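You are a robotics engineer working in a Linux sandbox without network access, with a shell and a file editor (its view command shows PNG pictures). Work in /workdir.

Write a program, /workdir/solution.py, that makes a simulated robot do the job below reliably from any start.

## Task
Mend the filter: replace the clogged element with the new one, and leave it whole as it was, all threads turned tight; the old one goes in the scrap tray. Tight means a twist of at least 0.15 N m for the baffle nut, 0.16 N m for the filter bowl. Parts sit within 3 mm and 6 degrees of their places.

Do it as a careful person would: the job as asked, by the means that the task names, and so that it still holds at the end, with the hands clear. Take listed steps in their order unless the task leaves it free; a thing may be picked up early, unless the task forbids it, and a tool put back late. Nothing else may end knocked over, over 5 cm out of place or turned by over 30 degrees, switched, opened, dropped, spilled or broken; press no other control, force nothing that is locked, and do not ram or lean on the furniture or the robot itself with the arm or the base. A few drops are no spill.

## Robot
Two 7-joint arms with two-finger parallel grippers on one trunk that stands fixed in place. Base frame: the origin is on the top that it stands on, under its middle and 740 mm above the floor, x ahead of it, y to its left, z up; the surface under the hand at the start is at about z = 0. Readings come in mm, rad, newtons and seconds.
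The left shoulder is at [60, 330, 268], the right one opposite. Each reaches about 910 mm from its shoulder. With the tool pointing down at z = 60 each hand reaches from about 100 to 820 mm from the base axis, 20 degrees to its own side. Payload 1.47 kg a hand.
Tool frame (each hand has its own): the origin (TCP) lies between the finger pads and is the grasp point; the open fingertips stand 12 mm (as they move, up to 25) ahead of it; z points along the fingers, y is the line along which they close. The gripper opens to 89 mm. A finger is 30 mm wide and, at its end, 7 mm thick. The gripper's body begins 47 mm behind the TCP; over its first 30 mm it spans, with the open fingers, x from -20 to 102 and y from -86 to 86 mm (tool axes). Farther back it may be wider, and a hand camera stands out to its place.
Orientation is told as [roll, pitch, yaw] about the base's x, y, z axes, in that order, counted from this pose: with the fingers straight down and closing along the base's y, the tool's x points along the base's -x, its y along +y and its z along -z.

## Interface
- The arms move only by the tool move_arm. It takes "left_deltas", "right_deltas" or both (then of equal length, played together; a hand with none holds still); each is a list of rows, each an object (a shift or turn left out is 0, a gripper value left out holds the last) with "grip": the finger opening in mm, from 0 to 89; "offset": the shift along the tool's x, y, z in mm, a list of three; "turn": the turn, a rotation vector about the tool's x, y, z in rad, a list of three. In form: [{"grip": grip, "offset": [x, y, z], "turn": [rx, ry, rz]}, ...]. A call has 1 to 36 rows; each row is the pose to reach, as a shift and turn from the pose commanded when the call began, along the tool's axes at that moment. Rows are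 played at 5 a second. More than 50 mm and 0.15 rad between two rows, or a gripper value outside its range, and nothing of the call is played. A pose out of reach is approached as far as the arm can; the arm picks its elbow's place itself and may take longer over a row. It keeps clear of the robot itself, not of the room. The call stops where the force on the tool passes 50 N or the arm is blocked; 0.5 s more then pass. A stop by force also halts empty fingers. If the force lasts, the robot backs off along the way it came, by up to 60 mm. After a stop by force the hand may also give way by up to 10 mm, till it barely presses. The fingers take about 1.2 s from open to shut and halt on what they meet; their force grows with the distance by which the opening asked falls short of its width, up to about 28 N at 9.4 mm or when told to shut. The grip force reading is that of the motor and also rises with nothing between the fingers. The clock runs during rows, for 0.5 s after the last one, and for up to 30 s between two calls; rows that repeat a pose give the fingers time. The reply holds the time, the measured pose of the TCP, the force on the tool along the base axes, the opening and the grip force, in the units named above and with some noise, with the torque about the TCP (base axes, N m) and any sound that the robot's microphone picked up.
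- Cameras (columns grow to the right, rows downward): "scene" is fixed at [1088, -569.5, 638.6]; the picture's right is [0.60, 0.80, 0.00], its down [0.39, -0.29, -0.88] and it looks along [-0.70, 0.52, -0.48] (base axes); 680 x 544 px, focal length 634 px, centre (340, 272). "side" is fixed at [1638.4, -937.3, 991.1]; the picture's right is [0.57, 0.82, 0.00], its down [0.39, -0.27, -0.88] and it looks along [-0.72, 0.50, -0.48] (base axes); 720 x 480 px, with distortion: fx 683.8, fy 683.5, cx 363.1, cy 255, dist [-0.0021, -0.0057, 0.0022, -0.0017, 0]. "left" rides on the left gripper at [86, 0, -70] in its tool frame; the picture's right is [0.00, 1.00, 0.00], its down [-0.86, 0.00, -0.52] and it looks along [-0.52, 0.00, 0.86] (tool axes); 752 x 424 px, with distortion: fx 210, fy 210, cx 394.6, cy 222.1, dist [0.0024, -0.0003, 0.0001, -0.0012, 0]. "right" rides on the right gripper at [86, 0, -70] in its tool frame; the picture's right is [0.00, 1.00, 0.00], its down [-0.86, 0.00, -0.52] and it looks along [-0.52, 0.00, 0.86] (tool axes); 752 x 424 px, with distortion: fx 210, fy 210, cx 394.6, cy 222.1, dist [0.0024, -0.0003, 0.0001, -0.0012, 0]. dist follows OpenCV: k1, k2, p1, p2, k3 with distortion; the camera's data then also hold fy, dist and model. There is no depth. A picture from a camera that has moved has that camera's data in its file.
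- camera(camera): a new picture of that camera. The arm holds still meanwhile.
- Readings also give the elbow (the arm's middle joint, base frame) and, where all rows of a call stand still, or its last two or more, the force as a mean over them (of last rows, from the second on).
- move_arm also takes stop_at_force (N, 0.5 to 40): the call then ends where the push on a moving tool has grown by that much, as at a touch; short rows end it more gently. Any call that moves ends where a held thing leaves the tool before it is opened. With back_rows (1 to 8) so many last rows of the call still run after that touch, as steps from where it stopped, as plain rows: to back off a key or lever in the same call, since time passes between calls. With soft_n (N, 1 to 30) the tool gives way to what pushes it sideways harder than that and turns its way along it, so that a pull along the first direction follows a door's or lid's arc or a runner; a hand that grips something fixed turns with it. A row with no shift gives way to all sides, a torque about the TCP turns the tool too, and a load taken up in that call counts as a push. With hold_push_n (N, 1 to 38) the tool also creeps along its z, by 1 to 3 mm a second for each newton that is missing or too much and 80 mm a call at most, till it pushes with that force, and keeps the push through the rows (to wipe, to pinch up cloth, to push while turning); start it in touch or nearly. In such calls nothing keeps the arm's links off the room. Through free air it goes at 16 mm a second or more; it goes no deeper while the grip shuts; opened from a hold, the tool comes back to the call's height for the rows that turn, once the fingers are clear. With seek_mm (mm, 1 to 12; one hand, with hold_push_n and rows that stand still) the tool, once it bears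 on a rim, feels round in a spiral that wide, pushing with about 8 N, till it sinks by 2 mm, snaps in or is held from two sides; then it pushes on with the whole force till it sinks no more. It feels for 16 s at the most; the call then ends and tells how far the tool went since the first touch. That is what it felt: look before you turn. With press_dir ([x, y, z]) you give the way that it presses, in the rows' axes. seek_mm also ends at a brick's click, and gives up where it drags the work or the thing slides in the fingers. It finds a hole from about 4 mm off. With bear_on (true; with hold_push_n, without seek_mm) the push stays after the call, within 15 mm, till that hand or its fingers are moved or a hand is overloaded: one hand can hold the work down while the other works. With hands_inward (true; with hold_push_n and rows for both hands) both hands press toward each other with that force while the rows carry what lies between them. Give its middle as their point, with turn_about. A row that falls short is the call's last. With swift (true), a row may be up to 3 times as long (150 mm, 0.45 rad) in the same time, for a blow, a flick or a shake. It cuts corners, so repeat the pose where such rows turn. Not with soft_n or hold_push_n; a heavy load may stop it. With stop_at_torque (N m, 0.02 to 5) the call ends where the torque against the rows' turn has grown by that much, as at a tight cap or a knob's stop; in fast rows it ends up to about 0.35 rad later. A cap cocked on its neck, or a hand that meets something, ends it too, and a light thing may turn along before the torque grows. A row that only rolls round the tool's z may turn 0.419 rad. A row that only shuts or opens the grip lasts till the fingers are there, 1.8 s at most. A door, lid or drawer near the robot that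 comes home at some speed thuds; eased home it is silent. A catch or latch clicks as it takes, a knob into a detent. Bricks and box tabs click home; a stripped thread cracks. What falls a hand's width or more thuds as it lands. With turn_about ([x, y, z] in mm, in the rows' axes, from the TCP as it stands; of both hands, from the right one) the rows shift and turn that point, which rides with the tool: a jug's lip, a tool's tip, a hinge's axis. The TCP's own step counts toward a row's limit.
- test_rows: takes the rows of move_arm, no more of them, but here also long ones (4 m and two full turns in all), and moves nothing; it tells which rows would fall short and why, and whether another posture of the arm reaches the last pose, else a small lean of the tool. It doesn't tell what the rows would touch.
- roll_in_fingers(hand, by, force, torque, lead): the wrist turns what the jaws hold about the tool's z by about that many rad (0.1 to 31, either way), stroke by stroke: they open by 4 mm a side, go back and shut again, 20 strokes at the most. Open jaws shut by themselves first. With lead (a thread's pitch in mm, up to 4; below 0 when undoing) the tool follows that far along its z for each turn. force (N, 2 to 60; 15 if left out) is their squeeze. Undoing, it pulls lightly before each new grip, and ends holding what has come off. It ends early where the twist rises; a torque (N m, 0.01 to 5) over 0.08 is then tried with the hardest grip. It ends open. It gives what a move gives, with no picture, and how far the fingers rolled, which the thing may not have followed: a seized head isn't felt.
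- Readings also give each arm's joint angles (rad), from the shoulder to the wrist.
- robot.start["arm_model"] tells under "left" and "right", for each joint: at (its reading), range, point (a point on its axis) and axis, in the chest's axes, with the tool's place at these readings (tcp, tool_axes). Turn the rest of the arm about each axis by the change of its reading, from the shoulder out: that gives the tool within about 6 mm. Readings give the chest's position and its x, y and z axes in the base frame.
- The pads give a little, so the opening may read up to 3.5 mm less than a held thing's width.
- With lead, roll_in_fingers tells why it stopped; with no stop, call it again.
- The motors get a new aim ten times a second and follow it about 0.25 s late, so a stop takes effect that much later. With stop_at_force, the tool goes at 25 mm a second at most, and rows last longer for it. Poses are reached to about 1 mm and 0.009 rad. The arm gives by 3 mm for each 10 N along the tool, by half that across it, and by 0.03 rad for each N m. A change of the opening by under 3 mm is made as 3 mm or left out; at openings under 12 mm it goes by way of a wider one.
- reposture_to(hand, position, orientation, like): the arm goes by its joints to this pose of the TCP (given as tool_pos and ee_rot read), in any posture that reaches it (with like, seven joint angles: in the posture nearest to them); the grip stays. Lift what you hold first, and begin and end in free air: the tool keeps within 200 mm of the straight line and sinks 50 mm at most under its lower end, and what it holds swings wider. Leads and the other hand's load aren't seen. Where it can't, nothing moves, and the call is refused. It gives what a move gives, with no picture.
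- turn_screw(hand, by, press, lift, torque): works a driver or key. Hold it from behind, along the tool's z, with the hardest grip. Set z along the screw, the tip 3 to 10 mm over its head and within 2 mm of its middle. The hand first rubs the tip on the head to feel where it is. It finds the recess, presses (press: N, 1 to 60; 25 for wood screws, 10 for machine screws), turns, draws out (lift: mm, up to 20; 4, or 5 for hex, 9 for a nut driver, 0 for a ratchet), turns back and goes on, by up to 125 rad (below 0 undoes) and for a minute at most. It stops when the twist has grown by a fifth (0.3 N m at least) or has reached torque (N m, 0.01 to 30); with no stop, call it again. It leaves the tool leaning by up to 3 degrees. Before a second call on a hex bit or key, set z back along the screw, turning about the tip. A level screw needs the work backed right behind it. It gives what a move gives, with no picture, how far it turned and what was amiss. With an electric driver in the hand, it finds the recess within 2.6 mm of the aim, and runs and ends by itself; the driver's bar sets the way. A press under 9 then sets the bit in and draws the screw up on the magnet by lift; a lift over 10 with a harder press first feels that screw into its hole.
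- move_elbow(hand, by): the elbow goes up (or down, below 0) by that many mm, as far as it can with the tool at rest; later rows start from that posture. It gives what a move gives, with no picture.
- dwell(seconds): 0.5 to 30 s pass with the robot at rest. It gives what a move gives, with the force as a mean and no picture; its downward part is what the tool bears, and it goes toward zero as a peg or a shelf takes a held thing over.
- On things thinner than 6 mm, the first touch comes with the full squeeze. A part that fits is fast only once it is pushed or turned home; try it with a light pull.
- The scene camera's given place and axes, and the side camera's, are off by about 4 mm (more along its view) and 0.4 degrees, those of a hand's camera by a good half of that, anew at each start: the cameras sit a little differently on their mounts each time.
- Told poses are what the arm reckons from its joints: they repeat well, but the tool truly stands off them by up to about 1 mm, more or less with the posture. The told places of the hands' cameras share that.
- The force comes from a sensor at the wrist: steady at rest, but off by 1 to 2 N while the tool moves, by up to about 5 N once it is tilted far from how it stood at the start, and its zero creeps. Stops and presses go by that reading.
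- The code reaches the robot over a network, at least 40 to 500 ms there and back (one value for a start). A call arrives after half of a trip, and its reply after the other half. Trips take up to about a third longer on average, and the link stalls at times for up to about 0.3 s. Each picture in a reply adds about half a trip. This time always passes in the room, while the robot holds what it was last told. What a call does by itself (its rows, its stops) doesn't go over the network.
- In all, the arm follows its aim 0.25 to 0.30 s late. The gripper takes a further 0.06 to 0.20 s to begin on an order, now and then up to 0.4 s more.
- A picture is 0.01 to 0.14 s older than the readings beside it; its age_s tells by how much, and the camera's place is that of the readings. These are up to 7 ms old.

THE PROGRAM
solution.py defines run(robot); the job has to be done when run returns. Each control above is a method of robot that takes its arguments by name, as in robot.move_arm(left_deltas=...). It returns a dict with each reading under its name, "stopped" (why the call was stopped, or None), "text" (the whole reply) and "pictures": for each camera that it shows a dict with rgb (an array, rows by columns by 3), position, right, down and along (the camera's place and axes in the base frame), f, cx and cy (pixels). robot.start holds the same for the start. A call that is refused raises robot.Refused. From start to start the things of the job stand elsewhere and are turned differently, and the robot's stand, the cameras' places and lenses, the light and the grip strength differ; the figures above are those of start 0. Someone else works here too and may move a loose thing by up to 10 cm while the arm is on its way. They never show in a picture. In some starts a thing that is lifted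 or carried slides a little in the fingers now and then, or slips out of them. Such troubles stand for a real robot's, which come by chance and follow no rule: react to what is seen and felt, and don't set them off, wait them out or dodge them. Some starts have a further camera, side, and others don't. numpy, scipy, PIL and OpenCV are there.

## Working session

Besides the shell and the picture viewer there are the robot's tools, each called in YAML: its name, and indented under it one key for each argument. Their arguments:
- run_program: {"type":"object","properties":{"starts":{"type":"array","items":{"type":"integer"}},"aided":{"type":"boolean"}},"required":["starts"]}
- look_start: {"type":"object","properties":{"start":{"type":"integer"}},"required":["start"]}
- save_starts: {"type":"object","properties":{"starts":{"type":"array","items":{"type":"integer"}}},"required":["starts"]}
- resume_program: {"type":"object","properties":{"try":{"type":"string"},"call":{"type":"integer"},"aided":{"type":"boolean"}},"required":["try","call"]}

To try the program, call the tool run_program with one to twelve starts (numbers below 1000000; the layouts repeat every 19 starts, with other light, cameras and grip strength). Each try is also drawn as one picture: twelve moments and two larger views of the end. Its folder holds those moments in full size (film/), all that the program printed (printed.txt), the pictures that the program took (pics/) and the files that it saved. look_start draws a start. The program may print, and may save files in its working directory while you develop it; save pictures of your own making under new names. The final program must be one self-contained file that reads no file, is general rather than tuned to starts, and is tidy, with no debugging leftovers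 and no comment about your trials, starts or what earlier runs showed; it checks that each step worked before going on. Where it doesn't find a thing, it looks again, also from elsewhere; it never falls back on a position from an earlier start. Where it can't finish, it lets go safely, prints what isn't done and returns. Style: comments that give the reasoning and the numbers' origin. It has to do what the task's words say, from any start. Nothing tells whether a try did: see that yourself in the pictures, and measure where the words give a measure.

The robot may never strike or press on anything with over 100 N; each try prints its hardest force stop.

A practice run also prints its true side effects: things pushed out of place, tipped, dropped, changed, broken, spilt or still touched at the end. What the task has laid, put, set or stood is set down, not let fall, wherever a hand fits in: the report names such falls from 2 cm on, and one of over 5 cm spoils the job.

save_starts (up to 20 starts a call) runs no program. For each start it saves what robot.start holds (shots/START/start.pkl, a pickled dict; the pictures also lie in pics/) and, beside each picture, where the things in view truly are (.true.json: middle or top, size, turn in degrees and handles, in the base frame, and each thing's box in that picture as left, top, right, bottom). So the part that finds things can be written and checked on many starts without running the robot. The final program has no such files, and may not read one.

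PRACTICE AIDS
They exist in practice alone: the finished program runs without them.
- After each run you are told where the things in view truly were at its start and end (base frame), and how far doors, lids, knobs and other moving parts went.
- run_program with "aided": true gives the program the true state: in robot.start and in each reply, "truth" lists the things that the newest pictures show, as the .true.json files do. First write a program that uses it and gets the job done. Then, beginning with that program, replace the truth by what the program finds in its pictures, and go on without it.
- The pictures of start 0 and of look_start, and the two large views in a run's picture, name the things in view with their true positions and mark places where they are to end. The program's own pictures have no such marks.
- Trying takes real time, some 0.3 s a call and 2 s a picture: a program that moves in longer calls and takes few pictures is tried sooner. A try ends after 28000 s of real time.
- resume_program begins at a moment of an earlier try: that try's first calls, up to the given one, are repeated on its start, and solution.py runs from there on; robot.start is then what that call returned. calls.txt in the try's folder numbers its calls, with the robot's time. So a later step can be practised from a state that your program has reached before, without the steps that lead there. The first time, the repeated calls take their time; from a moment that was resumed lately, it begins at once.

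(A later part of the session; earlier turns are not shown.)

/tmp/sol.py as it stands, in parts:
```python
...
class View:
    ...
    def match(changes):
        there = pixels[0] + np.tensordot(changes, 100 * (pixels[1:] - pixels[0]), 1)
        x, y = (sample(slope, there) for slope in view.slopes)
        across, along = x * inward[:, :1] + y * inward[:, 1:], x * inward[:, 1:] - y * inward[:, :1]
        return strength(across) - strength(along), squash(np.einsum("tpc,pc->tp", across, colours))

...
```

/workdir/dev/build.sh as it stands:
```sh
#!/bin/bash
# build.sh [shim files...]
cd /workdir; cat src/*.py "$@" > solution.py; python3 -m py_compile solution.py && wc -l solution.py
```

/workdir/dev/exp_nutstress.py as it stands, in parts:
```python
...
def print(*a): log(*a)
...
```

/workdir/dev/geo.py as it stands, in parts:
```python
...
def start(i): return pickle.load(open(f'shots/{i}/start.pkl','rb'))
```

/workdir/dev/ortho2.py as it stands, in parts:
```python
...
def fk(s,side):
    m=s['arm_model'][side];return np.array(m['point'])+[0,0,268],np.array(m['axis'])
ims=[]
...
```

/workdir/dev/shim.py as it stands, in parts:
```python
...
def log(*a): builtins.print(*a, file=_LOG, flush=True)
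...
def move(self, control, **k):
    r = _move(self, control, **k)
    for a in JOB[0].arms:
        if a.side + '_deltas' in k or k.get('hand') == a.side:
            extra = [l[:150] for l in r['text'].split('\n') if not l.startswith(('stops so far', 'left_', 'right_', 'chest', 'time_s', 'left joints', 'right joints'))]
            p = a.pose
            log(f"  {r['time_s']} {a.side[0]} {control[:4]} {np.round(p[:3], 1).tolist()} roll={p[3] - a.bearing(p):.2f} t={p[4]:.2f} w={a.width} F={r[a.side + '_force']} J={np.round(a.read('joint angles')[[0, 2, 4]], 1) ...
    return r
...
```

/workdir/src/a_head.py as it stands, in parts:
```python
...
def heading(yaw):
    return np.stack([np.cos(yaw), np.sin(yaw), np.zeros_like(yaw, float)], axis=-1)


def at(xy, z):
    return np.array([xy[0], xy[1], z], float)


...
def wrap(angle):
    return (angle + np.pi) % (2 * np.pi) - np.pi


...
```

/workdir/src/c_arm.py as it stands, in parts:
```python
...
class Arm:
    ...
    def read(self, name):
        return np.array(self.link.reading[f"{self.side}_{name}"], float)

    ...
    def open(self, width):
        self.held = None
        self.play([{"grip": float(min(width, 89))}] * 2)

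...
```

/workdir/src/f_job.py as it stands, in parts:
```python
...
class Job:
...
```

```bash
cd /workdir && cat > /tmp/tw.py <<'E'
import re,sys,glob
for f in sorted(glob.glob(f'runs/{sys.argv[1]}_*/log.txt')):
    L=open(f).read().split('\n'); state={}
    for i,l in enumerate(L):
        m=re.match(r'\s+[\d.]+ ([lr]) \w+ .*J=\[([-\d.]+), ([-\d.]+)',l)
        if not m: continue
        tw=abs(float(m[3]))>1.4
        p=state.get(m[1])
        if p and tw!=p[0]:
            ctx=[x for x in L[:i] if x.startswith('>>')][-1]
            short=lambda s: re.sub(r' w=.*J=',' J=',s)[:86].strip()
            print(f.split('/')[1][4:],'IN ' if tw else 'OUT',ctx[:22],'|',short(p[1]),'->',short(l))
        state[m[1]]=(tw,l)
E
python3 /tmp/tw.py 046; python3 /tmp/tw.py 045;  grep -n -m1 -A12 ">> unwind" runs/046_start16/log.txt | cut -c1-150
```

```text
start0 IN  >> back_off False | 591.5 r move [271.3, 122.8, 118.9] roll=3.26 t=0.67 J=[0.7, 0.3, -0.4] -> 594.7 r move [271.7, 123.1, 250.0] roll=3.26 t=0.67 J=[-0.9, 2.0, -1.0]
start0 OUT >> locate baffle nut | 594.7 r move [271.7, 123.1, 250.0] roll=3.26 t=0.67 J=[-0.9, 2.0, -1.0] -> 598.0 r move [273.4, 130.5, 259.6] roll=3.14 t=0.00 J=[-0.0, 1.4, -0.4]
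start0 IN  >> locate baffle nut | 616.8 r move [274.6, 129.9, 259.3] roll=4.70 t=0.01 J=[-0.0, 1.3, -0.3] -> 629.2 r move [148.3, -86.1, 259.7] roll=3.14 t=0.00 J=[-1.3, 2.7, -0.4]
start0 OUT >> put_down right _ | 700.0 r move [262.3, 368.5, 152.7] roll=3.15 t=0.26 J=[-1.4, 2.2, 0.9] -> 704.5 r move [257.8, 80.1, 151.6] roll=3.14 t=0.26 J=[-0.3, 1.4, 0.7]
start0 IN  >> put_down right _ | 704.5 r move [257.8, 80.1, 151.6] roll=3.14 t=0.26 J=[-0.3, 1.4, 0.7] -> 706.8 r move [259.5, 80.0, 61.0] roll=3.14 t=0.27 J=[-0.8, 2.0, 0.9]
start0 OUT >> put_down right _ | 711.0 r move [259.5, 80.6, 32.0] roll=3.14 t=0.26 J=[-1.0, 2.2, 1.1] -> 713.4 r move [259.2, 79.1, 152.1] roll=3.14 t=0.26 J=[-0.2, 1.3, 0.7]
start0 IN  >> put_down right _ | 713.4 r move [259.2, 79.1, 152.1] roll=3.14 t=0.26 J=[-0.2, 1.3, 0.7] -> 716.5 r move [263.5, 87.3, 152.2] roll=3.14 t=-0.38 J=[-1.1, 2.0, 0.5]
start0 OUT >> pick right upturned | 889.6 r move [430.3, -262.3, 58.9] roll=3.14 t=0.26 J=[-1.7, 1.8, -0.7] -> 892.0 r move [429.7, -262.0, 31.7] roll=3.15 t=0.26 J=[-0.8, 0.8, -0.7]
start0 IN  >> put_down right _ | 902.5 r move [260.1, 80.8, 153.2] roll=3.14 t=0.27 J=[-0.2, 1.4, 0.7] -> 904.7 r move [259.9, 80.1, 62.3] roll=3.14 t=0.26 J=[-0.9, 2.1, 0.9]
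start0 OUT >> put_down right _ | 908.9 r move [259.1, 79.4, 31.3] roll=3.14 t=0.26 J=[-1.0, 2.3, 1.0] -> 911.2 r move [259.2, 79.3, 152.1] roll=3.14 t=0.27 J=[-0.2, 1.3, 0.6]
start0 IN  >> put_down right _ | 911.2 r move [259.2, 79.3, 152.1] roll=3.14 t=0.27 J=[-0.2, 1.3, 0.6] -> 914.4 r move [262.1, 85.2, 152.7] roll=3.14 t=-0.39 J=[-1.2, 2.1, 0.5]
start0 OUT >> locate baffle nut | 955.2 r move [265.3, 89.6, 170.5] roll=3.14 t=-0.39 J=[-1.1, 1.8, 0.7] -> 957.4 r move [262.6, 85.2, 259.7] roll=3.14 t=0.00 J=[-0.6, 1.3, 0.7]
start0 IN  >> pick right baffle n | 976.9 r move [235.0, 25.2, 150.4] roll=4.70 t=0.00 J=[-0.1, 1.2, 0.5] -> 986.7 r move [262.4, 78.2, 149.2] roll=3.15 t=0.00 J=[-0.6, 1.6, 0.8]
start0 OUT >> locate baffle nut | 1036.3 r move [330.6, 172.1, 249.8] roll=3.24 t=0.78 J=[-0.5, 1.6, 1.3] -> 1040.0 r move [210.4, -36.5, 261.2] roll=3.14 t=-0.01 J=[-0.0, 0.8, 0.6]
start0 IN  >> locate baffle nut | 1040.0 r move [210.4, -36.5, 261.2] roll=3.14 t=-0.01 J=[-0.0, 0.8, 0.6] -> 1045.5 r move [458.4, -35.8, 261.2] roll=3.14 t=0.00 J=[-1.2, 1.7, 0.4]
start0 OUT >> survey _ | 1045.5 r move [458.4, -35.8, 261.2] roll=3.14 t=0.00 J=[-1.2, 1.7, 0.4] -> 1055.9 r move [367.7, -165.9, 538.8] roll=2.01 t=-0.00 J=[-1.0, 0.9, 0.4]
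start0 IN  >> put_down right _ | 1146.9 r move [185.5, 309.6, 152.4] roll=4.09 t=0.75 J=[0.3, 1.1, -0.2] -> 1151.1 r move [258.0, 95.5, 152.5] roll=3.14 t=0.75 J=[-0.8, 2.0, 0.5]
start0 OUT >> put_down right _ | 1151.1 r move [258.0, 95.5, 152.5] roll=3.14 t=0.75 J=[-0.8, 2.0, 0.5] -> 1153.7 r move [257.0, 95.1, 62.7] roll=3.14 t=0.75 J=[0.4, 0.9, 0.5]
start0 IN  >> inspect_nut | 1371.0 r move [362.6, -237.7, 259.3] roll=3.14 t=0.00 J=[-1.4, 1.3, -2.6] -> 1376.3 r move [502.2, -356.4, 149.6] roll=3.15 t=-0.00 J=[-2.4, 1.9, -2.3]
start0 OUT >> unwind | 1553.3 r move [473.9, -106.7, 249.6] roll=3.14 t=-0.00 J=[-2.0, 1.6, -2.2] -> 1558.5 r repo [473.2, -106.6, 379.7] roll=3.14 t=0.01 J=[0.3, 0.2, 0.0]
start1 IN  >> pick left upturned  | 723.4 l move [330.1, 108.3, 539.8] roll=4.70 t=0.00 J=[-0.0, 0.5, 0.1] -> 727.7 l move [345.4, 101.3, 149.6] roll=4.43 t=1.04 J=[-0.4, 1.5, -0.5]
start1 OUT >> put_down left _ | 745.6 l move [303.1, 34.8, 148.8] roll=2.82 t=1.05 J=[-1.3, 1.7, -3.0] -> 748.3 l move [303.2, 34.4, 59.3] roll=2.82 t=1.05 J=[-1.1, 1.2, -3.1]
start1 IN  >> put_down left _ | 752.2 l move [303.7, 34.7, 29.5] roll=2.81 t=1.05 J=[-1.2, 1.0, -3.1] -> 754.5 l move [303.5, 35.0, 149.1] roll=2.81 t=1.05 J=[-1.3, 1.5, -2.5]
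start12 IN  >> back_off False | 575.5 r move [290.0, 204.4, 119.8] roll=3.25 t=0.69 J=[0.9, 0.1, -1.0] -> 578.9 r move [289.7, 204.0, 248.8] roll=3.25 t=0.68 J=[-0.3, 1.5, -0.5]
start12 OUT >> put_down right _ | 629.2 r move [173.1, 177.1, 148.7] roll=3.14 t=0.01 J=[-0.8, 2.0, 0.5] -> 635.7 r move [361.6, -216.3, 148.7] roll=3.15 t=-0.01 J=[-0.5, 0.9, 0.5]
start12 IN  >> put_down right _ | 886.0 r move [359.6, -216.5, 59.0] roll=3.14 t=0.00 J=[1.7, -1.4, -1.0] -> 888.9 r move [359.9, -216.4, 28.1] roll=3.14 t=-0.00 J=[1.8, -1.6, -1.0] ["stopped i
start12 OUT >> put_down right _ | 890.7 r move [359.9, -216.4, 28.0] roll=3.14 t=-0.00 J=[1.8, -1.6, -1.0] -> 893.2 r move [359.0, -216.9, 148.9] roll=3.15 t=-0.00 J=[1.5, -1.1, -0.8]
start12 IN  >> pick right baffle n | 901.1 r move [359.8, -216.9, 56.6] roll=3.14 t=-0.00 J=[1.7, -1.4, -0.9] -> 903.6 r move [360.4, -216.7, 28.9] roll=3.14 t=0.00 J=[1.8, -1.6, -1.0]
start12 OUT >> pick right baffle n | 905.5 r move [360.3, -216.6, 29.0] roll=3.14 t=0.00 J=[1.8, -1.6, -1.0] -> 908.7 r move [360.3, -216.7, 149.1] roll=3.14 t=0.01 J=[1.5, -1.0, -0.8]
start12 IN  >> pick right upturned | 960.6 r move [439.3, -173.4, 150.0] roll=4.70 t=-0.01 J=[2.0, -1.4, -0.9] -> 969.7 r move [494.3, -150.5, 149.2] roll=3.77 t=-0.00 J=[2.2, -1.6, -0.8]
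start12 OUT >> locate baffle nut | 1044.0 r move [365.8, -9.2, 170.5] roll=3.14 t=-0.38 J=[2.9, -1.8, -0.5] -> 1046.5 r move [363.0, -12.0, 260.3] roll=3.14 t=0.00 J=[2.3, -1.2, -0.5]
start12 IN  >> pick right baffle n | 1068.6 r move [320.5, -58.4, 150.4] roll=4.69 t=0.00 J=[2.3, -1.3, -0.9] -> 1079.1 r move [361.3, -14.8, 148.5] roll=3.15 t=-0.01 J=[2.4, -1.5, -0.7]
start12 OUT >> back_off | 1090.7 r move [362.7, -14.4, 28.4] roll=3.14 t=0.00 J=[2.8, -2.0, -0.9] -> 1095.5 r move [362.2, -14.5, 250.6] roll=3.14 t=0.00 J=[2.3, -1.2, -0.6]
start12 IN  >> inspect_nut | 1097.8 r move [362.0, -13.9, 259.4] roll=3.14 t=-0.00 J=[2.3, -1.2, -0.5] -> 1102.7 r move [355.2, -11.8, 150.1] roll=3.14 t=-0.00 J=[2.4, -1.5, -0.6]
start12 OUT >> inspect_nut | 1117.1 r move [354.9, -11.5, 149.7] roll=4.57 t=0.00 J=[2.5, -1.5, -0.9] -> 1119.2 r move [354.5, -11.9, 150.2] roll=4.69 t=-0.00 J=[2.5, -1.4, -0.9]
start12 IN  >> pick right baffle n | 1119.2 r move [354.5, -11.9, 150.2] roll=4.69 t=-0.00 J=[2.5, -1.4, -0.9] -> 1132.3 r move [396.0, 32.0, 149.2] roll=2.21 t=0.00 J=[2.8, -1.9, -0.5]
start12 OUT >> put_down right _ | 1147.7 r move [396.7, 31.3, 148.8] roll=2.20 t=0.00 J=[2.8, -1.8, -0.7] -> 1152.1 r move [359.5, -216.3, 148.7] roll=3.14 t=0.00 J=[1.6, -1.1, -0.9]
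start12 IN  >> put_down right _ | 1155.0 r move [359.6, -216.4, 59.2] roll=3.14 t=0.00 J=[1.7, -1.4, -1.1] -> 1157.8 r move [359.7, -216.2, 29.5] roll=3.14 t=-0.00 J=[1.8, -1.6, -1.2] ["stopped
start12 OUT >> put_down right _ | 1159.3 r move [359.7, -216.2, 29.5] roll=3.14 t=-0.01 J=[1.8, -1.6, -1.2] -> 1161.8 r move [359.3, -216.6, 149.3] roll=3.14 t=0.00 J=[1.6, -1.1, -0.9]
start12 IN  >> pick right baffle n | 1168.0 r move [358.3, -218.3, 70.9] roll=3.15 t=0.00 J=[1.7, -1.4, -1.1] -> 1170.3 r move [358.5, -216.9, 55.6] roll=3.14 t=0.00 J=[1.7, -1.5, -1.1]
start12 OUT >> pick right baffle n | 1174.9 r move [358.9, -217.6, 29.3] roll=3.14 t=-0.00 J=[1.8, -1.6, -1.2] -> 1178.0 r move [358.8, -217.7, 149.3] roll=3.15 t=-0.00 J=[1.6, -1.1, -0.9]
start12 IN  >> pick right baffle n | 1178.0 r move [358.8, -217.7, 149.3] roll=3.15 t=-0.00 J=[1.6, -1.1, -0.9] -> 1184.7 r move [240.3, 203.8, 117.4] roll=3.14 t=0.84 J=[3.0, -1.8, -2.2]
start12 OUT >> locate baffle nut | 1197.8 r move [299.8, 203.2, 250.0] roll=3.24 t=0.84 J=[2.8, -1.6, -1.5] -> 1202.7 r move [178.7, -5.4, 259.7] roll=3.15 t=0.00 J=[2.4, -0.9, -0.6]
start12 IN  >> unwind | 1290.8 r move [144.6, 37.0, 249.8] roll=3.78 t=0.49 J=[2.1, -0.8, -0.5] -> 1296.7 r move [512.6, -201.8, 251.1] roll=3.15 t=0.00 J=[1.8, -1.5, -0.2]
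start12 OUT >> unwind | 1296.7 r move [512.6, -201.8, 251.1] roll=3.15 t=0.00 J=[1.8, -1.5, -0.2] -> 1299.5 r move [510.8, -200.2, 380.4] roll=3.14 t=0.00 J=[1.8, -1.4, -0.2]
start13 IN  >> inspect_nut | 714.1 r move [463.3, -429.3, 259.8] roll=3.14 t=-0.01 J=[1.1, -1.1, -0.5] -> 718.5 r move [504.0, -588.4, 150.5] roll=3.14 t=0.00 J=[1.5, -1.9, -0.7]
start13 OUT >> put_down right _ | 752.1 r move [555.4, -619.4, 149.2] roll=3.14 t=0.01 J=[1.7, -2.0, -0.7] -> 760.2 r move [246.7, -23.7, 192.6] roll=3.14 t=0.00 J=[2.2, -1.0, -0.6]
start13 IN  >> put_down right _ | 764.8 r move [187.1, -16.5, 58.4] roll=3.14 t=-0.00 J=[2.5, -1.4, -0.6] -> 767.4 r move [187.0, -16.4, 28.2] roll=3.14 t=0.00 J=[2.8, -1.7, -0.6] ["stopped in
start13 OUT >> put_down right _ | 768.8 r move [187.1, -16.4, 28.2] roll=3.14 t=0.00 J=[2.8, -1.7, -0.6] -> 771.0 r move [187.8, -17.4, 149.3] roll=3.15 t=0.00 J=[2.2, -1.0, -0.6]
start13 IN  >> put_down right _ | 774.0 r move [189.7, -12.6, 152.8] roll=2.83 t=-0.38 J=[2.6, -1.4, -0.1] -> 776.4 r move [193.9, -8.2, 50.5] roll=2.84 t=-0.38 J=[3.1, -1.9, -0.5]
start13 OUT >> put_down right _ | 779.9 r move [194.4, -7.9, 31.0] roll=2.84 t=-0.38 J=[3.1, -1.9, -0.6] -> 784.5 r move [178.6, -26.9, 47.4] roll=2.82 t=0.87 J=[2.3, -1.1, -2.5]
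start13 IN  >> put_down right _ | 788.0 r move [177.8, -26.8, 31.1] roll=2.81 t=0.88 J=[2.4, -1.1, -2.5] -> 792.4 r move [194.0, -7.7, 50.8] roll=2.84 t=-0.38 J=[3.0, -1.9, -0.5]
start13 OUT >> put_down right _ | 795.9 r move [194.8, -8.4, 33.5] roll=2.84 t=-0.39 J=[3.1, -1.9, -0.6] -> 800.3 r move [178.0, -27.0, 48.4] roll=2.82 t=0.88 J=[2.3, -1.0, -2.5]
start13 IN  >> put_down right _ | 804.2 r move [178.2, -27.3, 27.2] roll=2.82 t=0.88 J=[2.4, -1.1, -2.5] -> 808.8 r move [194.5, -7.8, 49.8] roll=2.84 t=-0.39 J=[3.1, -1.9, -0.5]
start13 OUT >> locate baffle nut | 811.7 r move [194.6, -7.9, 170.5] roll=2.84 t=-0.39 J=[2.7, -1.5, -0.3] -> 814.0 r move [190.8, -11.7, 259.2] roll=3.14 t=0.00 J=[2.3, -0.9, -0.6]
start13 IN  >> pick right baffle n | 853.6 r move [187.1, -15.0, 70.9] roll=3.14 t=0.01 J=[2.5, -1.4, -0.9] -> 855.0 r move [188.0, -15.5, 56.3] roll=3.14 t=-0.00 J=[2.6, -1.5, -0.9]
start13 OUT >> pick right baffle n | 858.9 r move [188.2, -14.2, 28.4] roll=3.14 t=0.00 J=[2.7, -1.7, -1.0] -> 861.8 r move [188.3, -14.5, 149.3] roll=3.14 t=0.00 J=[2.4, -1.1, -0.8]
start13 IN  >> put_down right _ | 865.2 r move [187.9, -36.6, 59.1] roll=3.14 t=0.00 J=[2.4, -1.4, -0.9] -> 867.8 r move [186.8, -35.8, 28.4] roll=3.14 t=0.00 J=[2.6, -1.6, -1.0] ["stopped in
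start13 OUT >> put_down right _ | 869.2 r move [186.8, -35.9, 28.3] roll=3.14 t=0.00 J=[2.6, -1.6, -1.0] -> 871.4 r move [186.8, -36.7, 149.4] roll=3.15 t=-0.00 J=[2.3, -1.0, -0.8]
start13 IN  >> pick right baffle n | 878.2 r move [186.4, -36.5, 56.7] roll=3.14 t=-0.00 J=[2.5, -1.4, -0.9] -> 880.4 r move [186.2, -36.2, 28.3] roll=3.14 t=0.01 J=[2.6, -1.6, -1.0]
start13 OUT >> pick right baffle n | 882.2 r move [186.2, -36.2, 28.4] roll=3.14 t=0.01 J=[2.6, -1.6, -1.0] -> 885.1 r move [186.4, -36.0, 148.0] roll=3.14 t=0.01 J=[2.3, -1.0, -0.8]
start13 IN  >> pick right baffle n | 885.1 r move [186.4, -36.0, 148.0] roll=3.14 t=0.01 J=[2.3, -1.0, -0.8] -> 892.2 r move [498.8, -465.9, 121.6] roll=3.14 t=0.71 J=[1.1, -1.5, -2.0]
start13 OUT >> pick right baffle n | 892.2 r move [498.8, -465.9, 121.6] roll=3.14 t=0.71 J=[1.1, -1.5, -2.0] -> 895.5 r move [437.1, -466.9, 118.8] roll=3.18 t=0.71 J=[0.8, -1.4, -2.0]
start13 IN  >> inspect_nut | 924.5 r move [444.3, -469.3, 260.3] roll=4.69 t=-0.00 J=[1.3, -1.1, -0.9] -> 932.0 r move [516.9, -649.0, 150.5] roll=3.15 t=-0.00 J=[1.5, -1.8, -0.9]
start13 OUT >> put_down right _ | 966.3 r move [568.6, -695.3, 148.6] roll=3.15 t=0.00 J=[1.8, -1.9, -0.9] -> 974.4 r move [357.6, -50.8, 238.7] roll=3.14 t=0.00 J=[2.2, -1.2, -0.7]
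start13 IN  >> put_down right _ | 978.4 r move [187.5, -16.6, 148.9] roll=3.14 t=0.00 J=[2.4, -1.1, -0.8] -> 980.4 r move [187.1, -17.1, 58.7] roll=3.14 t=-0.00 J=[2.6, -1.5, -1.0]
start13 OUT >> put_down right _ | 984.4 r move [187.2, -16.6, 26.9] roll=3.14 t=-0.00 J=[2.7, -1.7, -1.1] -> 986.6 r move [187.2, -17.1, 149.1] roll=3.14 t=-0.00 J=[2.4, -1.1, -0.8]
start13 IN  >> put_down right _ | 986.6 r move [187.2, -17.1, 149.1] roll=3.14 t=-0.00 J=[2.4, -1.1, -0.8] -> 989.6 r move [189.8, -12.0, 152.2] roll=2.83 t=-0.38 J=[2.7, -1.5, -0.4]
start13 OUT >> put_down right _ | 995.7 r move [194.1, -6.8, 30.4] roll=2.84 t=-0.39 J=[3.1, -1.9, -0.6] -> 1000.4 r move [178.8, -25.6, 47.4] roll=2.81 t=0.88 J=[2.3, -1.1, -2.5]
start13 IN  >> put_down right _ | 1003.7 r move [178.1, -26.3, 31.3] roll=2.81 t=0.88 J=[2.5, -1.2, -2.5] -> 1008.1 r move [194.2, -7.1, 50.0] roll=2.84 t=-0.38 J=[3.1, -1.9, -0.5]
start13 OUT >> put_down right _ | 1011.6 r move [193.7, -6.3, 34.1] roll=2.83 t=-0.39 J=[3.1, -1.9, -0.6] -> 1016.0 r move [177.8, -26.1, 47.7] roll=2.81 t=0.87 J=[2.3, -1.1, -2.4]
start13 IN  >> put_down right _ | 1020.7 r move [177.2, -26.2, 27.2] roll=2.81 t=0.87 J=[2.5, -1.1, -2.5] -> 1025.3 r move [194.3, -6.9, 50.8] roll=2.83 t=-0.38 J=[3.1, -1.9, -0.5]
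start13 OUT >> put_down right _ | 1025.3 r move [194.3, -6.9, 50.8] roll=2.83 t=-0.38 J=[3.1, -1.9, -0.5] -> 1028.2 r move [194.4, -6.7, 170.2] roll=2.83 t=-0.38 J=[2.7, -1.4, -0.3]
start13 IN  >> pick right baffle n | 1069.5 r move [187.4, -11.7, 70.2] roll=3.45 t=0.00 J=[2.6, -1.4, -0.9] -> 1071.0 r move [188.9, -11.3, 55.4] roll=3.45 t=0.00 J=[2.6, -1.5, -1.0]
start13 OUT >> pick right baffle n | 1074.8 r move [188.1, -11.1, 28.6] roll=3.45 t=-0.00 J=[2.8, -1.7, -1.0] -> 1077.7 r move [188.4, -11.7, 149.2] roll=3.45 t=-0.00 J=[2.4, -1.1, -0.8]
start13 IN  >> put_down right _ | 1081.8 r move [187.7, -37.1, 59.8] roll=3.14 t=0.00 J=[2.4, -1.4, -0.9] -> 1084.3 r move [187.2, -36.3, 28.6] roll=3.14 t=-0.01 J=[2.6, -1.6, -1.0] ["stopped i
start13 OUT >> put_down right _ | 1085.5 r move [187.2, -36.3, 28.6] roll=3.14 t=-0.01 J=[2.6, -1.6, -1.0] -> 1087.8 r move [186.8, -37.0, 148.8] roll=3.13 t=0.00 J=[2.2, -1.0, -0.7]
start13 IN  >> pick right baffle n | 1094.4 r move [186.7, -36.9, 56.8] roll=3.14 t=0.00 J=[2.4, -1.4, -0.9] -> 1096.6 r move [186.5, -36.2, 28.7] roll=3.14 t=-0.00 J=[2.6, -1.6, -0.9]
start13 OUT >> pick right baffle n | 1098.2 r move [186.5, -36.2, 28.7] roll=3.14 t=-0.00 J=[2.6, -1.6, -0.9] -> 1101.1 r move [186.9, -36.4, 148.7] roll=3.14 t=-0.00 J=[2.2, -1.0, -0.7]
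start13 IN  >> pick right baffle n | 1101.1 r move [186.9, -36.4, 148.7] roll=3.14 t=-0.00 J=[2.2, -1.0, -0.7] -> 1108.2 r move [448.4, -486.5, 119.6] roll=3.15 t=0.86 J=[0.8, -1.5, -2.3]
start13 OUT >> pick right baffle n | 1108.2 r move [448.4, -486.5, 119.6] roll=3.15 t=0.86 J=[0.8, -1.5, -2.3] -> 1111.5 r move [447.5, -425.9, 119.0] roll=3.00 t=0.86 J=[0.9, -1.4, -2.3]
start13 IN  >> inspect_nut | 1129.6 r move [455.5, -429.0, 260.1] roll=1.60 t=0.01 J=[1.0, -1.1, -0.5] -> 1136.3 r move [519.2, -485.3, 150.1] roll=3.14 t=-0.01 J=[1.5, -1.6, -0.9]
start13 OUT >> put_down right _ | 1170.7 r move [576.7, -505.4, 149.0] roll=3.14 t=-0.00 J=[1.8, -1.7, -0.9] -> 1178.7 r move [188.8, -35.7, 148.1] roll=3.14 t=0.00 J=[2.3, -1.1, -0.8]
< truncated lines 84-163 >
...8.9] roll=3.14 t=-0.00 J=[-1.1, 2.0, -0.4]
start6 OUT >> put_down right _ | 558.5 r move [313.8, -29.3, 148.9] roll=3.14 t=-0.00 J=[-1.1, 2.0, -0.4] -> 561.9 r move [313.0, -29.1, 58.8] roll=3.14 t=-0.00 J=[-0.4, 1.2, -0.3]
start6 IN  >> locate baffle nut | 689.4 r move [305.6, 48.9, 250.6] roll=3.02 t=0.75 J=[0.2, 0.9, 1.0] -> 693.4 r move [560.9, 55.6, 259.1] roll=3.15 t=0.00 J=[-1.9, 2.2, 0.6]
start6 OUT >> inspect_nut | 693.4 r move [560.9, 55.6, 259.1] roll=3.15 t=0.00 J=[-1.9, 2.2, 0.6] -> 698.5 r move [369.8, -42.0, 150.6] roll=3.14 t=-0.00 J=[-0.6, 1.3, 0.3]
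start6 IN  >> locate baffle nut | 882.7 r move [295.6, 58.0, 250.0] roll=3.02 t=0.80 J=[1.3, -0.0, 2.2] -> 887.8 r move [424.8, -152.5, 259.9] roll=3.14 t=-0.00 J=[2.7, -1.7, 2.4]
start6 OUT >> unwind | 892.4 r move [527.9, -283.8, 259.5] roll=3.14 t=0.01 J=[2.6, -1.8, 2.3] -> 898.0 r repo [527.6, -283.5, 379.9] roll=3.14 t=0.00 J=[0.2, -0.1, 0.0]
start6 IN  >> pick right upturned | 1060.3 r move [294.8, 10.1, 148.3] roll=3.14 t=-0.00 J=[-0.6, 1.4, 0.8] -> 1064.0 r move [297.5, 10.5, 71.2] roll=3.15 t=-0.00 J=[-0.8, 1.7, 0.9]
start6 OUT >> back_off | 1071.8 r move [296.9, 10.0, 28.4] roll=3.14 t=-0.00 J=[-0.9, 1.9, 1.0] -> 1076.2 r move [296.9, 9.9, 250.1] roll=3.14 t=-0.00 J=[-0.5, 1.2, 0.6]
start6 IN  >> pick right baffle n | 1078.3 r move [297.7, 10.0, 149.2] roll=3.14 t=0.00 J=[-0.6, 1.4, 0.8] -> 1082.1 r move [297.4, 11.2, 71.2] roll=3.14 t=0.00 J=[-0.8, 1.7, 0.9]
start6 OUT >> pick right baffle n | 1088.6 r move [296.6, 10.0, 29.5] roll=3.14 t=-0.01 J=[-0.9, 1.9, 1.0] -> 1091.5 r move [297.3, 9.8, 149.1] roll=3.14 t=-0.00 J=[-0.6, 1.4, 0.8]
start6 IN  >> put_down right _ | 1091.5 r move [297.3, 9.8, 149.1] roll=3.14 t=-0.00 J=[-0.6, 1.4, 0.8] -> 1093.2 r move [333.7, 30.6, 149.0] roll=3.14 t=0.00 J=[-0.8, 1.6, 0.7]
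start6 OUT >> back_off False | 1129.0 r move [315.4, 118.0, 118.8] roll=3.03 t=0.81 J=[-0.7, 1.9, 2.3] -> 1132.1 r move [315.5, 117.8, 249.7] roll=3.03 t=0.81 J=[-0.1, 1.4, 2.6]
start6 IN  >> unwind | 1135.8 r move [194.9, -91.9, 260.3] roll=3.14 t=0.00 J=[1.5, -0.4, 3.1] -> 1148.4 r move [528.4, -283.0, 259.7] roll=3.14 t=0.00 J=[2.6, -1.9, 2.4]
start6 OUT >> unwind | 1148.4 r move [528.4, -283.0, 259.7] roll=3.14 t=0.00 J=[2.6, -1.9, 2.4] -> 1153.7 r repo [527.4, -283.7, 379.9] roll=3.14 t=0.00 J=[0.4, -0.3, -0.0]
start0 IN  >> locate baffle nut | 1555.0 r move [494.0, 53.6, 258.9] roll=3.14 t=0.00 J=[1.5, -1.1, 0.5] -> 1562.0 r move [493.7, -379.2, 260.0] roll=3.14 t=-0.01 J=[1.7, -2.0, 0.4]
start0 OUT >> locate baffle nut | 1610.5 r move [367.8, -163.4, 260.1] roll=4.70 t=-0.00 J=[2.7, -2.4, 0.4] -> 1622.5 r move [617.7, -162.7, 260.4] roll=3.15 t=0.01 J=[1.1, -1.2, 0.6]
start0 IN  >> locate baffle nut | 1628.0 r move [492.7, 53.2, 260.2] roll=3.14 t=0.00 J=[1.5, -1.1, 0.6] -> 1634.9 r move [494.0, -380.0, 260.0] roll=3.15 t=-0.01 J=[1.6, -1.9, 0.4]
start0 OUT >> locate baffle nut | 1683.5 r move [368.4, -162.7, 259.8] roll=4.70 t=-0.00 J=[2.7, -2.4, 0.4] -> 1696.1 r move [617.9, -163.2, 259.8] roll=3.14 t=-0.00 J=[1.1, -1.2, 0.6]
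start0 IN  >> locate baffle nut | 1701.7 r move [493.6, 54.0, 259.7] roll=3.14 t=0.00 J=[1.5, -1.1, 0.6] -> 1708.5 r move [493.9, -379.4, 259.6] roll=3.15 t=-0.00 J=[1.6, -1.9, 0.4]
start0 OUT >> locate baffle nut | 1759.7 r move [368.7, -162.3, 260.3] roll=4.70 t=-0.00 J=[2.7, -2.4, 0.4] -> 1771.5 r move [618.5, -163.1, 260.3] roll=3.14 t=-0.00 J=[1.1, -1.2, 0.6]
start0 IN  >> locate baffle nut | 1777.0 r move [492.9, 53.2, 260.5] roll=3.14 t=0.00 J=[1.5, -1.1, 0.6] -> 1783.7 r move [494.0, -379.1, 258.9] roll=3.14 t=0.00 J=[1.6, -1.9, 0.4]
start1 IN  >> put_down right _ | 537.0 r move [334.2, 112.9, 150.2] roll=2.50 t=0.63 J=[0.4, 0.7, -1.1] -> 541.5 r move [246.8, 98.3, 150.7] roll=3.46 t=0.63 J=[-0.7, 1.6, -1.3]
start1 OUT >> put_down right _ | 541.5 r move [246.8, 98.3, 150.7] roll=3.46 t=0.63 J=[-0.7, 1.6, -1.3] -> 543.5 r move [246.1, 97.9, 60.6] roll=3.46 t=0.63 J=[-0.3, 1.2, -2.0]
start1 IN  >> put_down right _ | 547.5 r move [246.4, 97.9, 31.0] roll=3.46 t=0.63 J=[-0.3, 1.1, -2.2] -> 549.7 r move [246.6, 97.9, 150.8] roll=3.46 t=0.63 J=[-0.7, 1.6, -1.3]
start1 OUT >> put_down right _ | 549.7 r move [246.6, 97.9, 150.8] roll=3.46 t=0.63 J=[-0.7, 1.6, -1.3] -> 553.6 r move [246.1, 109.4, 151.9] roll=3.77 t=-0.38 J=[0.3, 1.2, -0.7]
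start1 IN  >> locate baffle nut | 592.0 r move [244.9, 114.1, 170.4] roll=3.75 t=-0.39 J=[0.4, 1.1, -0.6] -> 595.8 r move [247.1, 110.2, 260.1] roll=4.69 t=-0.00 J=[-0.2, 1.7, -0.7]
start1 OUT >> unwind | 595.8 r move [247.1, 110.2, 260.1] roll=4.69 t=-0.00 J=[-0.2, 1.7, -0.7] -> 601.6 r repo [483.4, -125.6, 380.8] roll=3.15 t=0.00 J=[0.4, 0.1, 0.0]
start11 IN  >> locate baffle nut | 531.1 r move [428.4, -210.0, 260.4] roll=3.15 t=0.00 J=[-0.6, 1.3, 2.7] -> 536.6 r move [302.8, -426.5, 260.6] roll=3.14 t=-0.00 J=[-2.0, 2.1, 2.6]
start11 OUT >> locate baffle nut | 536.6 r move [302.8, -426.5, 260.6] roll=3.14 t=-0.00 J=[-2.0, 2.1, 2.6] -> 542.0 r move [428.8, -642.6, 259.4] roll=3.14 t=-0.00 J=[-1.3, 1.3, 2.3]
start3 IN  >> locate baffle nut | 488.2 r move [361.5, -172.3, 250.1] roll=3.28 t=0.84 J=[-0.3, 0.2, -1.9] -> 491.3 r move [368.8, -167.5, 259.2] roll=3.15 t=0.00 J=[-1.4, 1.5, -2.6]
start3 OUT >> put_down right _ | 580.7 r move [391.3, -134.3, 156.4] roll=3.57 t=0.26 J=[-1.5, 1.7, -2.4] -> 583.0 r move [389.8, -163.5, 151.3] roll=3.14 t=0.26 J=[-1.3, 1.4, -2.3]
start3 IN  >> put_down right _ | 583.0 r move [389.8, -163.5, 151.3] roll=3.14 t=0.26 J=[-1.3, 1.4, -2.3] -> 586.1 r move [389.7, -164.2, 61.3] roll=3.14 t=0.26 J=[-1.6, 1.8, -2.1]
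start3 OUT >> put_down right _ | 590.6 r move [389.4, -164.8, 35.7] roll=3.14 t=0.26 J=[-1.8, 2.0, -2.0] -> 592.8 r move [389.6, -163.4, 151.7] roll=3.14 t=0.26 J=[-1.3, 1.4, -2.3]
start3 IN  >> put_down right _ | 592.8 r move [389.6, -163.4, 151.7] roll=3.14 t=0.26 J=[-1.3, 1.4, -2.3] -> 597.3 r move [397.6, -161.8, 156.6] roll=3.13 t=-0.38 J=[-2.0, 1.9, -2.4]
start3 OUT >> back_off | 646.9 r move [372.9, -142.4, 151.9] roll=3.15 t=0.00 J=[-1.5, 1.6, -2.2] -> 649.2 r move [373.2, -143.3, 250.2] roll=3.15 t=-0.00 J=[-1.5, 1.4, -2.4]
start3 IN  >> unwind | 649.2 r move [373.2, -143.3, 250.2] roll=3.15 t=-0.00 J=[-1.5, 1.4, -2.4] -> 653.3 r move [494.9, -508.2, 250.6] roll=3.14 t=0.00 J=[-2.9, 1.7, -2.2]
start3 OUT >> unwind | 653.3 r move [494.9, -508.2, 250.6] roll=3.14 t=0.00 J=[-2.9, 1.7, -2.2] -> 658.0 r repo [494.5, -508.7, 380.1] roll=3.14 t=-0.00 J=[-0.4, 0.0, -0.0]
start3 IN  >> locate baffle nut | 1392.5 r move [383.5, -463.0, 259.2] roll=4.70 t=-0.00 J=[0.9, -0.9, -0.7] -> 1404.7 r move [634.3, -461.0, 260.0] roll=3.15 t=-0.00 J=[2.2, -2.1, -0.6]
start3 OUT >> locate baffle nut | 1404.7 r move [634.3, -461.0, 260.0] roll=3.15 t=-0.00 J=[2.2, -2.1, -0.6] -> 1409.8 r move [508.7, -246.4, 259.2] roll=3.14 t=-0.01 J=[1.6, -1.3, -0.3]
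start3 IN  >> locate baffle nut | 1417.1 r move [258.5, -679.1, 258.5] roll=3.14 t=-0.00 J=[0.4, -1.1, -0.7] -> 1422.2 r move [508.8, -678.8, 258.9] roll=3.14 t=-0.00 J=[1.6, -1.8, -0.7]
start3 OUT >> survey _ | 1422.2 r move [508.8, -678.8, 258.9] roll=3.14 t=-0.00 J=[1.6, -1.8, -0.7] -> 1432.2 r move [383.2, -464.4, 540.1] roll=2.01 t=0.00 J=[0.8, -0.8, -0.3]
start3 IN  >> locate baffle nut | 1499.1 r move [384.3, -462.5, 259.7] roll=4.70 t=-0.00 J=[1.2, -1.0, -0.9] -> 1510.8 r move [633.8, -462.9, 259.4] roll=3.14 t=0.00 J=[2.1, -1.7, -0.9]
start3 OUT >> locate baffle nut | 1510.8 r move [633.8, -462.9, 259.4] roll=3.14 t=0.00 J=[2.1, -1.7, -0.9] -> 1515.9 r move [508.9, -246.3, 260.4] roll=3.14 t=0.00 J=[1.9, -1.3, -0.8]
start3 IN  >> locate baffle nut | 1523.2 r move [259.5, -680.2, 261.1] roll=3.15 t=-0.00 J=[0.6, -1.1, -0.9] -> 1528.2 r move [509.2, -679.9, 260.1] roll=3.14 t=0.00 J=[1.5, -1.6, -1.0]
start3 OUT >> survey _ | 1528.2 r move [509.2, -679.9, 260.1] roll=3.14 t=0.00 J=[1.5, -1.6, -1.0] -> 1538.2 r move [383.3, -463.2, 540.1] roll=2.01 t=0.00 J=[1.1, -0.9, -0.4]
start3 IN  >> locate baffle nut | 1566.4 r move [383.5, -463.1, 259.7] roll=4.70 t=-0.00 J=[1.4, -0.9, -1.0] -> 1578.4 r move [632.8, -462.7, 261.0] roll=3.15 t=-0.00 J=[2.1, -1.5, -1.1]
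start3 OUT >> locate baffle nut | 1578.4 r move [632.8, -462.7, 261.0] roll=3.15 t=-0.00 J=[2.1, -1.5, -1.1] -> 1583.8 r move [509.3, -246.1, 259.0] roll=3.13 t=0.01 J=[2.0, -1.2, -1.0]
start5 IN  >> locate baffle nut | 963.1 l move [378.8, -192.4, 250.2] roll=3.05 t=0.83 J=[1.2, -0.4, -2.3] -> 967.5 l move [257.5, 16.1, 259.4] roll=3.14 t=0.00 J=[2.1, -1.5, -2.6]
start5 OUT >> unwind | 967.5 l move [257.5, 16.1, 259.4] roll=3.14 t=0.00 J=[2.1, -1.5, -2.6] -> 973.9 l move [482.0, 126.7, 259.4] roll=3.14 t=-0.00 J=[1.1, -1.3, -2.4]
start5 IN  >> locate baffle nut | 1036.6 l move [352.2, -183.8, 237.9] roll=3.15 t=-0.01 J=[1.0, 0.0, -0.0] ['left han -> 1042.2 l move [476.8, 32.9, 259.2] roll=3.14 t=-0.00 J=[-0.5, 1.8, -1.0]
start5 OUT >> inspect_nut | 1053.2 l move [329.7, -128.6, 150.0] roll=1.60 t=-0.00 J=[-0.1, 1.7, -1.2] -> 1061.2 l move [330.5, -128.5, 150.4] roll=4.57 t=-0.00 J=[-0.1, 1.4, -0.9]
start5 IN  >> put_down left _ | 1086.4 l move [352.8, -188.5, 152.7] roll=3.14 t=-0.26 J=[0.4, 1.3, -1.0] -> 1092.8 l move [421.2, 258.3, 152.8] roll=3.14 t=-0.26 J=[-1.2, 1.8, -0.9]
start5 OUT >> put_down left _ | 1108.4 l move [423.7, 261.6, 152.0] roll=3.76 t=-0.38 J=[-1.3, 1.7, -0.7] -> 1111.6 l move [429.0, 264.0, 50.5] roll=3.75 t=-0.39 J=[-1.2, 1.4, -0.9]
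start5 IN  >> put_down left _ | 1115.6 l move [429.3, 264.2, 30.7] roll=3.75 t=-0.39 J=[-1.2, 1.4, -0.9] -> 1120.3 l move [407.3, 253.9, 47.4] roll=3.79 t=0.88 J=[-1.1, 1.6, -2.0]
start5 OUT >> put_down left _ | 1120.3 l move [407.3, 253.9, 47.4] roll=3.79 t=0.88 J=[-1.1, 1.6, -2.0] -> 1122.3 l move [406.6, 253.4, 31.7] roll=3.80 t=0.87 J=[-1.0, 1.4, -2.1] ["stopped in
start5 IN  >> put_down left _ | 1132.4 l move [429.3, 264.7, 34.6] roll=3.75 t=-0.39 J=[-1.2, 1.4, -0.9] -> 1137.0 l move [406.6, 253.7, 47.2] roll=3.80 t=0.87 J=[-1.1, 1.6, -2.0]
start5 OUT >> put_down left _ | 1137.0 l move [406.6, 253.7, 47.2] roll=3.80 t=0.87 J=[-1.1, 1.6, -2.0] -> 1139.2 l move [407.1, 254.0, 27.4] roll=3.79 t=0.88 J=[-1.0, 1.4, -2.1] ["stopped in
start5 IN  >> put_down left _ | 1145.5 l move [429.0, 264.3, 50.3] roll=3.76 t=-0.39 J=[-1.2, 1.4, -0.8] -> 1148.5 l move [429.2, 263.6, 170.5] roll=3.76 t=-0.39 J=[-1.3, 1.7, -0.6]
start5 OUT >> pick left upturned  | 1290.0 l move [466.2, 140.4, 153.4] roll=4.08 t=0.00 J=[-1.0, 1.6, -0.9] -> 1293.2 l move [467.0, 140.4, 70.6] roll=4.09 t=-0.00 J=[-0.9, 1.4, -1.1]
start5 IN  >> pick left upturned  | 1299.0 l move [467.3, 139.5, 33.5] roll=4.09 t=0.01 J=[-0.8, 1.3, -1.1] -> 1301.9 l move [467.7, 139.8, 153.4] roll=4.09 t=0.01 J=[-1.0, 1.6, -0.9]
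start5 OUT >> put_down left _ | 1319.8 l move [422.7, 264.6, 151.5] roll=3.76 t=-0.39 J=[-1.3, 1.7, -0.7] -> 1322.9 l move [428.7, 268.0, 50.4] roll=3.75 t=-0.38 J=[-1.2, 1.4, -0.9]
start5 IN  >> put_down left _ | 1326.7 l move [428.9, 267.1, 31.1] roll=3.76 t=-0.38 J=[-1.2, 1.4, -0.9] -> 1331.4 l move [406.2, 256.1, 47.8] roll=3.79 t=0.87 J=[-1.2, 1.6, -2.0]
start5 OUT >> put_down left _ | 1331.4 l move [406.2, 256.1, 47.8] roll=3.79 t=0.87 J=[-1.2, 1.6, -2.0] -> 1333.4 l move [406.4, 256.8, 31.6] roll=3.80 t=0.88 J=[-1.0, 1.4, -2.1] ["stopped in
start5 IN  >> put_down left _ | 1343.1 l move [428.8, 267.6, 34.6] roll=3.76 t=-0.39 J=[-1.2, 1.4, -0.8] -> 1347.7 l move [406.8, 256.4, 47.6] roll=3.79 t=0.88 J=[-1.1, 1.6, -2.0]
start5 OUT >> put_down left _ | 1347.7 l move [406.8, 256.4, 47.6] roll=3.79 t=0.88 J=[-1.1, 1.6, -2.0] -> 1349.8 l move [405.6, 256.3, 27.4] roll=3.79 t=0.87 J=[-0.9, 1.4, -2.1] ["stopped in
start5 IN  >> put_down left _ | 1356.2 l move [428.8, 267.1, 50.4] roll=3.75 t=-0.38 J=[-1.2, 1.4, -0.8] -> 1359.2 l move [428.1, 267.7, 170.7] roll=3.75 t=-0.38 J=[-1.4, 1.7, -0.6]
start5 OUT >> put_down left _ | 1501.8 l move [419.2, 258.6, 62.8] roll=3.14 t=-0.00 J=[-1.6, 1.7, -0.2] -> 1504.5 l move [419.5, 258.5, 32.2] roll=3.14 t=-0.00 J=[-1.0, 1.1, -0.4] ["stopped i
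start5 IN  >> put_down left _ | 1550.3 l move [427.4, 251.8, 50.6] roll=2.53 t=-0.38 J=[-0.8, 1.2, -0.8] -> 1553.4 l move [427.9, 252.1, 170.2] roll=2.53 t=-0.38 J=[-1.1, 1.6, -0.5]
start5 OUT >> pick left baffle nu | 1605.6 l move [431.9, 309.0, 56.3] roll=3.14 t=0.00 J=[-1.5, 1.5, -0.6] -> 1608.0 l move [432.5, 308.5, 28.6] roll=3.14 t=0.00 J=[-1.2, 1.2, -0.7]
start5 IN  >> pick left baffle nu | 1610.2 l move [432.5, 308.6, 28.6] roll=3.14 t=0.00 J=[-1.2, 1.2, -0.7] -> 1613.2 l move [432.7, 308.9, 149.2] roll=3.14 t=-0.00 J=[-1.9, 2.0, -0.6]
start5 OUT >> put_down left _ | 1615.6 l move [439.3, 238.2, 148.5] roll=2.83 t=0.01 J=[-1.6, 1.9, -0.6] -> 1619.3 l move [438.8, 238.6, 58.9] roll=2.82 t=-0.00 J=[-1.2, 1.4, -0.6]
start5 IN  >> put_down left _ | 1623.6 l move [440.4, 238.2, 28.8] roll=2.83 t=-0.00 J=[-1.0, 1.1, -0.7] -> 1625.9 l move [439.6, 239.1, 148.6] roll=2.82 t=0.00 J=[-1.7, 1.9, -0.5]
start6 IN  >> pick right tipped n | 509.4 r move [406.8, -294.9, 540.1] roll=3.14 t=0.01 J=[-0.4, 0.4, 0.1] -> 548.7 r move [252.9, 189.5, 155.4] roll=2.94 t=0.75 J=[-1.0, 2.3, 0.2]
start6 OUT >> back_off | 551.4 r move [252.9, 189.5, 155.5] roll=2.94 t=0.75 J=[-1.0, 2.3, 0.2] -> 553.9 r move [252.7, 189.5, 249.5] roll=2.94 t=0.75 J=[-0.1, 1.4, 0.4]
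start7 IN  >> pick right tipped n | 763.7 r move [447.6, -337.5, 149.7] roll=4.70 t=-0.00 J=[1.4, -1.3, -0.7] -> 769.4 r move [508.7, -337.1, 153.2] roll=4.68 t=-0.00 J=[1.7, -1.6, -0.7]
start7 OUT >> back_off | 783.5 r move [512.9, -334.6, 32.4] roll=4.66 t=-0.00 J=[2.0, -2.0, -1.0] -> 787.9 r move [513.2, -334.8, 249.6] roll=4.66 t=-0.00 J=[1.6, -1.3, -0.6]
start7 IN  >> locate baffle nut | 981.8 r move [430.2, -224.9, 250.1] roll=3.25 t=0.82 J=[-0.4, 0.2, -2.0] -> 984.8 r move [438.5, -222.2, 259.9] roll=3.14 t=-0.00 J=[-1.9, 1.8, -2.6]
start7 OUT >> unwind | 1064.2 r move [509.9, -195.0, 197.8] roll=3.14 t=0.01 J=[-2.2, 2.0, -2.4] -> 1069.2 r repo [510.4, -195.9, 380.6] roll=3.14 t=0.00 J=[0.0, 0.3, 0.0]
start8 IN  >> locate baffle nut | 1395.0 l move [375.1, 177.6, 260.2] roll=4.70 t=-0.00 J=[-0.8, 0.9, 0.7] -> 1407.7 l move [625.0, 177.6, 260.2] roll=3.14 t=-0.00 J=[-2.1, 2.1, 0.5]
start8 OUT >> unwind | 1423.5 l move [482.5, 124.6, 379.9] roll=3.14 t=0.00 J=[-1.4, 1.9, -0.1] -> 1426.6 l repo [482.7, 125.1, 380.2] roll=3.14 t=-0.00 J=[-0.0, 0.5, 0.0]
321:>> unwind
322-  748.6 l move [487.4, 134.1, 249.7] roll=3.14 t=0.00 w=23.7 F=[0.1, -0.2, -0.6] J=[2.9, -1.7, 2.2] 
323--- go_to [487.46, 134.62, 380.0] 250.3 3.14 -> True cpu 0.0
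324--- go_to [487.46, 134.62, 380.0] 380.0 3.14 -> False cpu 0.0
325->> set_aside baffle nut
326->> put_down left _
327--- plan _ 120 36.8 -> None cpu 0.2
328-Setback: there is no way to set the baffle nut down.
329->> back_off
330->> set_aside baffle nut
331->> put_down left _
332--- plan _ 120 36.8 -> None cpu 0.2
333-Setback: there is no way to set the baffle nut down.
```

```bash
cd /workdir; grep -n "reposture" runs/046_start16/calls.txt | head -3 | cut -c1-200; grep -n "reposture" runs/046_start17/calls.txt | head -2 | cut -c1-200; grep -n "748\.[0-9]" runs/046_start16/calls.txt | head -3 | cut -c1-120; grep -n -m1 -A2 ">> unwind" <(awk '/DROPPED/{f++} f==3' runs/046_start17/log.txt) | cut -c1-140
```

```text
266:266 748.6 s move_arm
65:>> unwind
66-  938.9 l move [486.8, 133.6, 249.5] roll=3.14 t=0.00 w=24.8 F=[0.5, 0.1, -0.2] J=[2.9, -1.7, 2.3] 
67--- go_to [487.07, 133.75, 380.0] 249.6 3.14 -> True cpu 0.0
```

```bash
cd /workdir && cat > dev/exp_unw.py <<'E'


def _run(robot):
    job = Job(robot); arm = job.arms[0]; arm.home = -0.43
    J = lambda: np.round(arm.read('joint angles'), 1).tolist()
    print('start', J(), arm.read('elbow'), [np.round(j['range'], 2).tolist() for j in robot.start['arm_model']['left']['joints']] if 'arm_model' in robot.start and isinstance(robot.start['arm_model']['left'], dict) and 'joints' in robot.start['arm_model']['left'] else '')
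    like = [0.43, 0, 0, 1.4, 0, 1.5, 0]
    def repo(r, z, **k):
        place = at(arm.shoulder + r * heading(arm.home), z)
        try:
            job.link.move("reposture_to", hand='left', position=place.tolist(), orientation=[0.0, 0.0, float(wrap(arm.home + np.pi))], **k)
            print('repo ok', r, z, J(), arm.read('elbow')); return True
        except Setback as e: print('repo', r, z, str(e)[:260])
    if repo(470, 380, like=like): return
    try:
        r = job.link.move('move_elbow', hand='left', by=300); print('elbow', J(), arm.read('elbow'), r['stopped'])
    except Setback as e: print(str(e)[:200])
    for r, z in ((470, 380), (470, 250), (400, 450), (550, 300)):
        if repo(r, z, like=like): return
E
dev/build.sh dev/shim.py dev/exp_unw.py
```

```text
1533 solution.py
```

resume_program:
  try: "046_start16"
  call: 266

```text
start 16: the program ran to its end; ended at 753 s after 6 calls; force stops 0; side effects: filter baffle is still touched; picture: runs/047_start16/film.png
truly, at the start (base frame, mm): new element middle [657.0, 134.0, 17.0], turned -49.0 degrees; baffle nut middle [600.0, 57.0, 103.0], turned 180.0 degrees; filter bowl middle [600.0, 57.0, 101.0], turned 180.0 degrees; bowl guard middle [600.0, 57.0, 82.0], turned 180.0 degrees; clogged element middle [600.0, 57.0, 79.0], turned 180.0 degrees; filter scrap top [888.0, 127.0, 4.0], turned 147.0 degrees
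truly, at the end (base frame, mm): new element middle [657.0, 134.0, 17.0], turned -49.0 degrees; baffle nut middle [486.0, 135.0, 228.0], turned 118.0 degrees; filter bowl middle [380.0, 58.0, 51.0], turned 176.0 degrees; bowl guard middle [539.0, 257.0, 32.0], turned -162.0 degrees; clogged element middle [600.0, 57.0, 79.0], turned -180.0 degrees; filter scrap top [888.0, 127.0, 4.0], turned 147.0 degrees
start [2.9, -1.0, -1.7, 1.3, 2.2, -1.6, -2.5] [307.9 337.1 432.9] 
repo 470 380 reposture_to was refused: it found no way there; nothing moved
elbow [3.0, -0.7, -2.1, 1.3, 2.5, -1.5, -2.7] [278.  313.2 470. ] None
repo 470 380 reposture_to was refused: it found no way there; nothing moved
repo 470 250 reposture_to was refused: it found no way there; nothing moved
repo 400 450 reposture_to was refused: it found no way there; nothing moved
repo 550 300 reposture_to was refused: it found no way there; nothing moved
```

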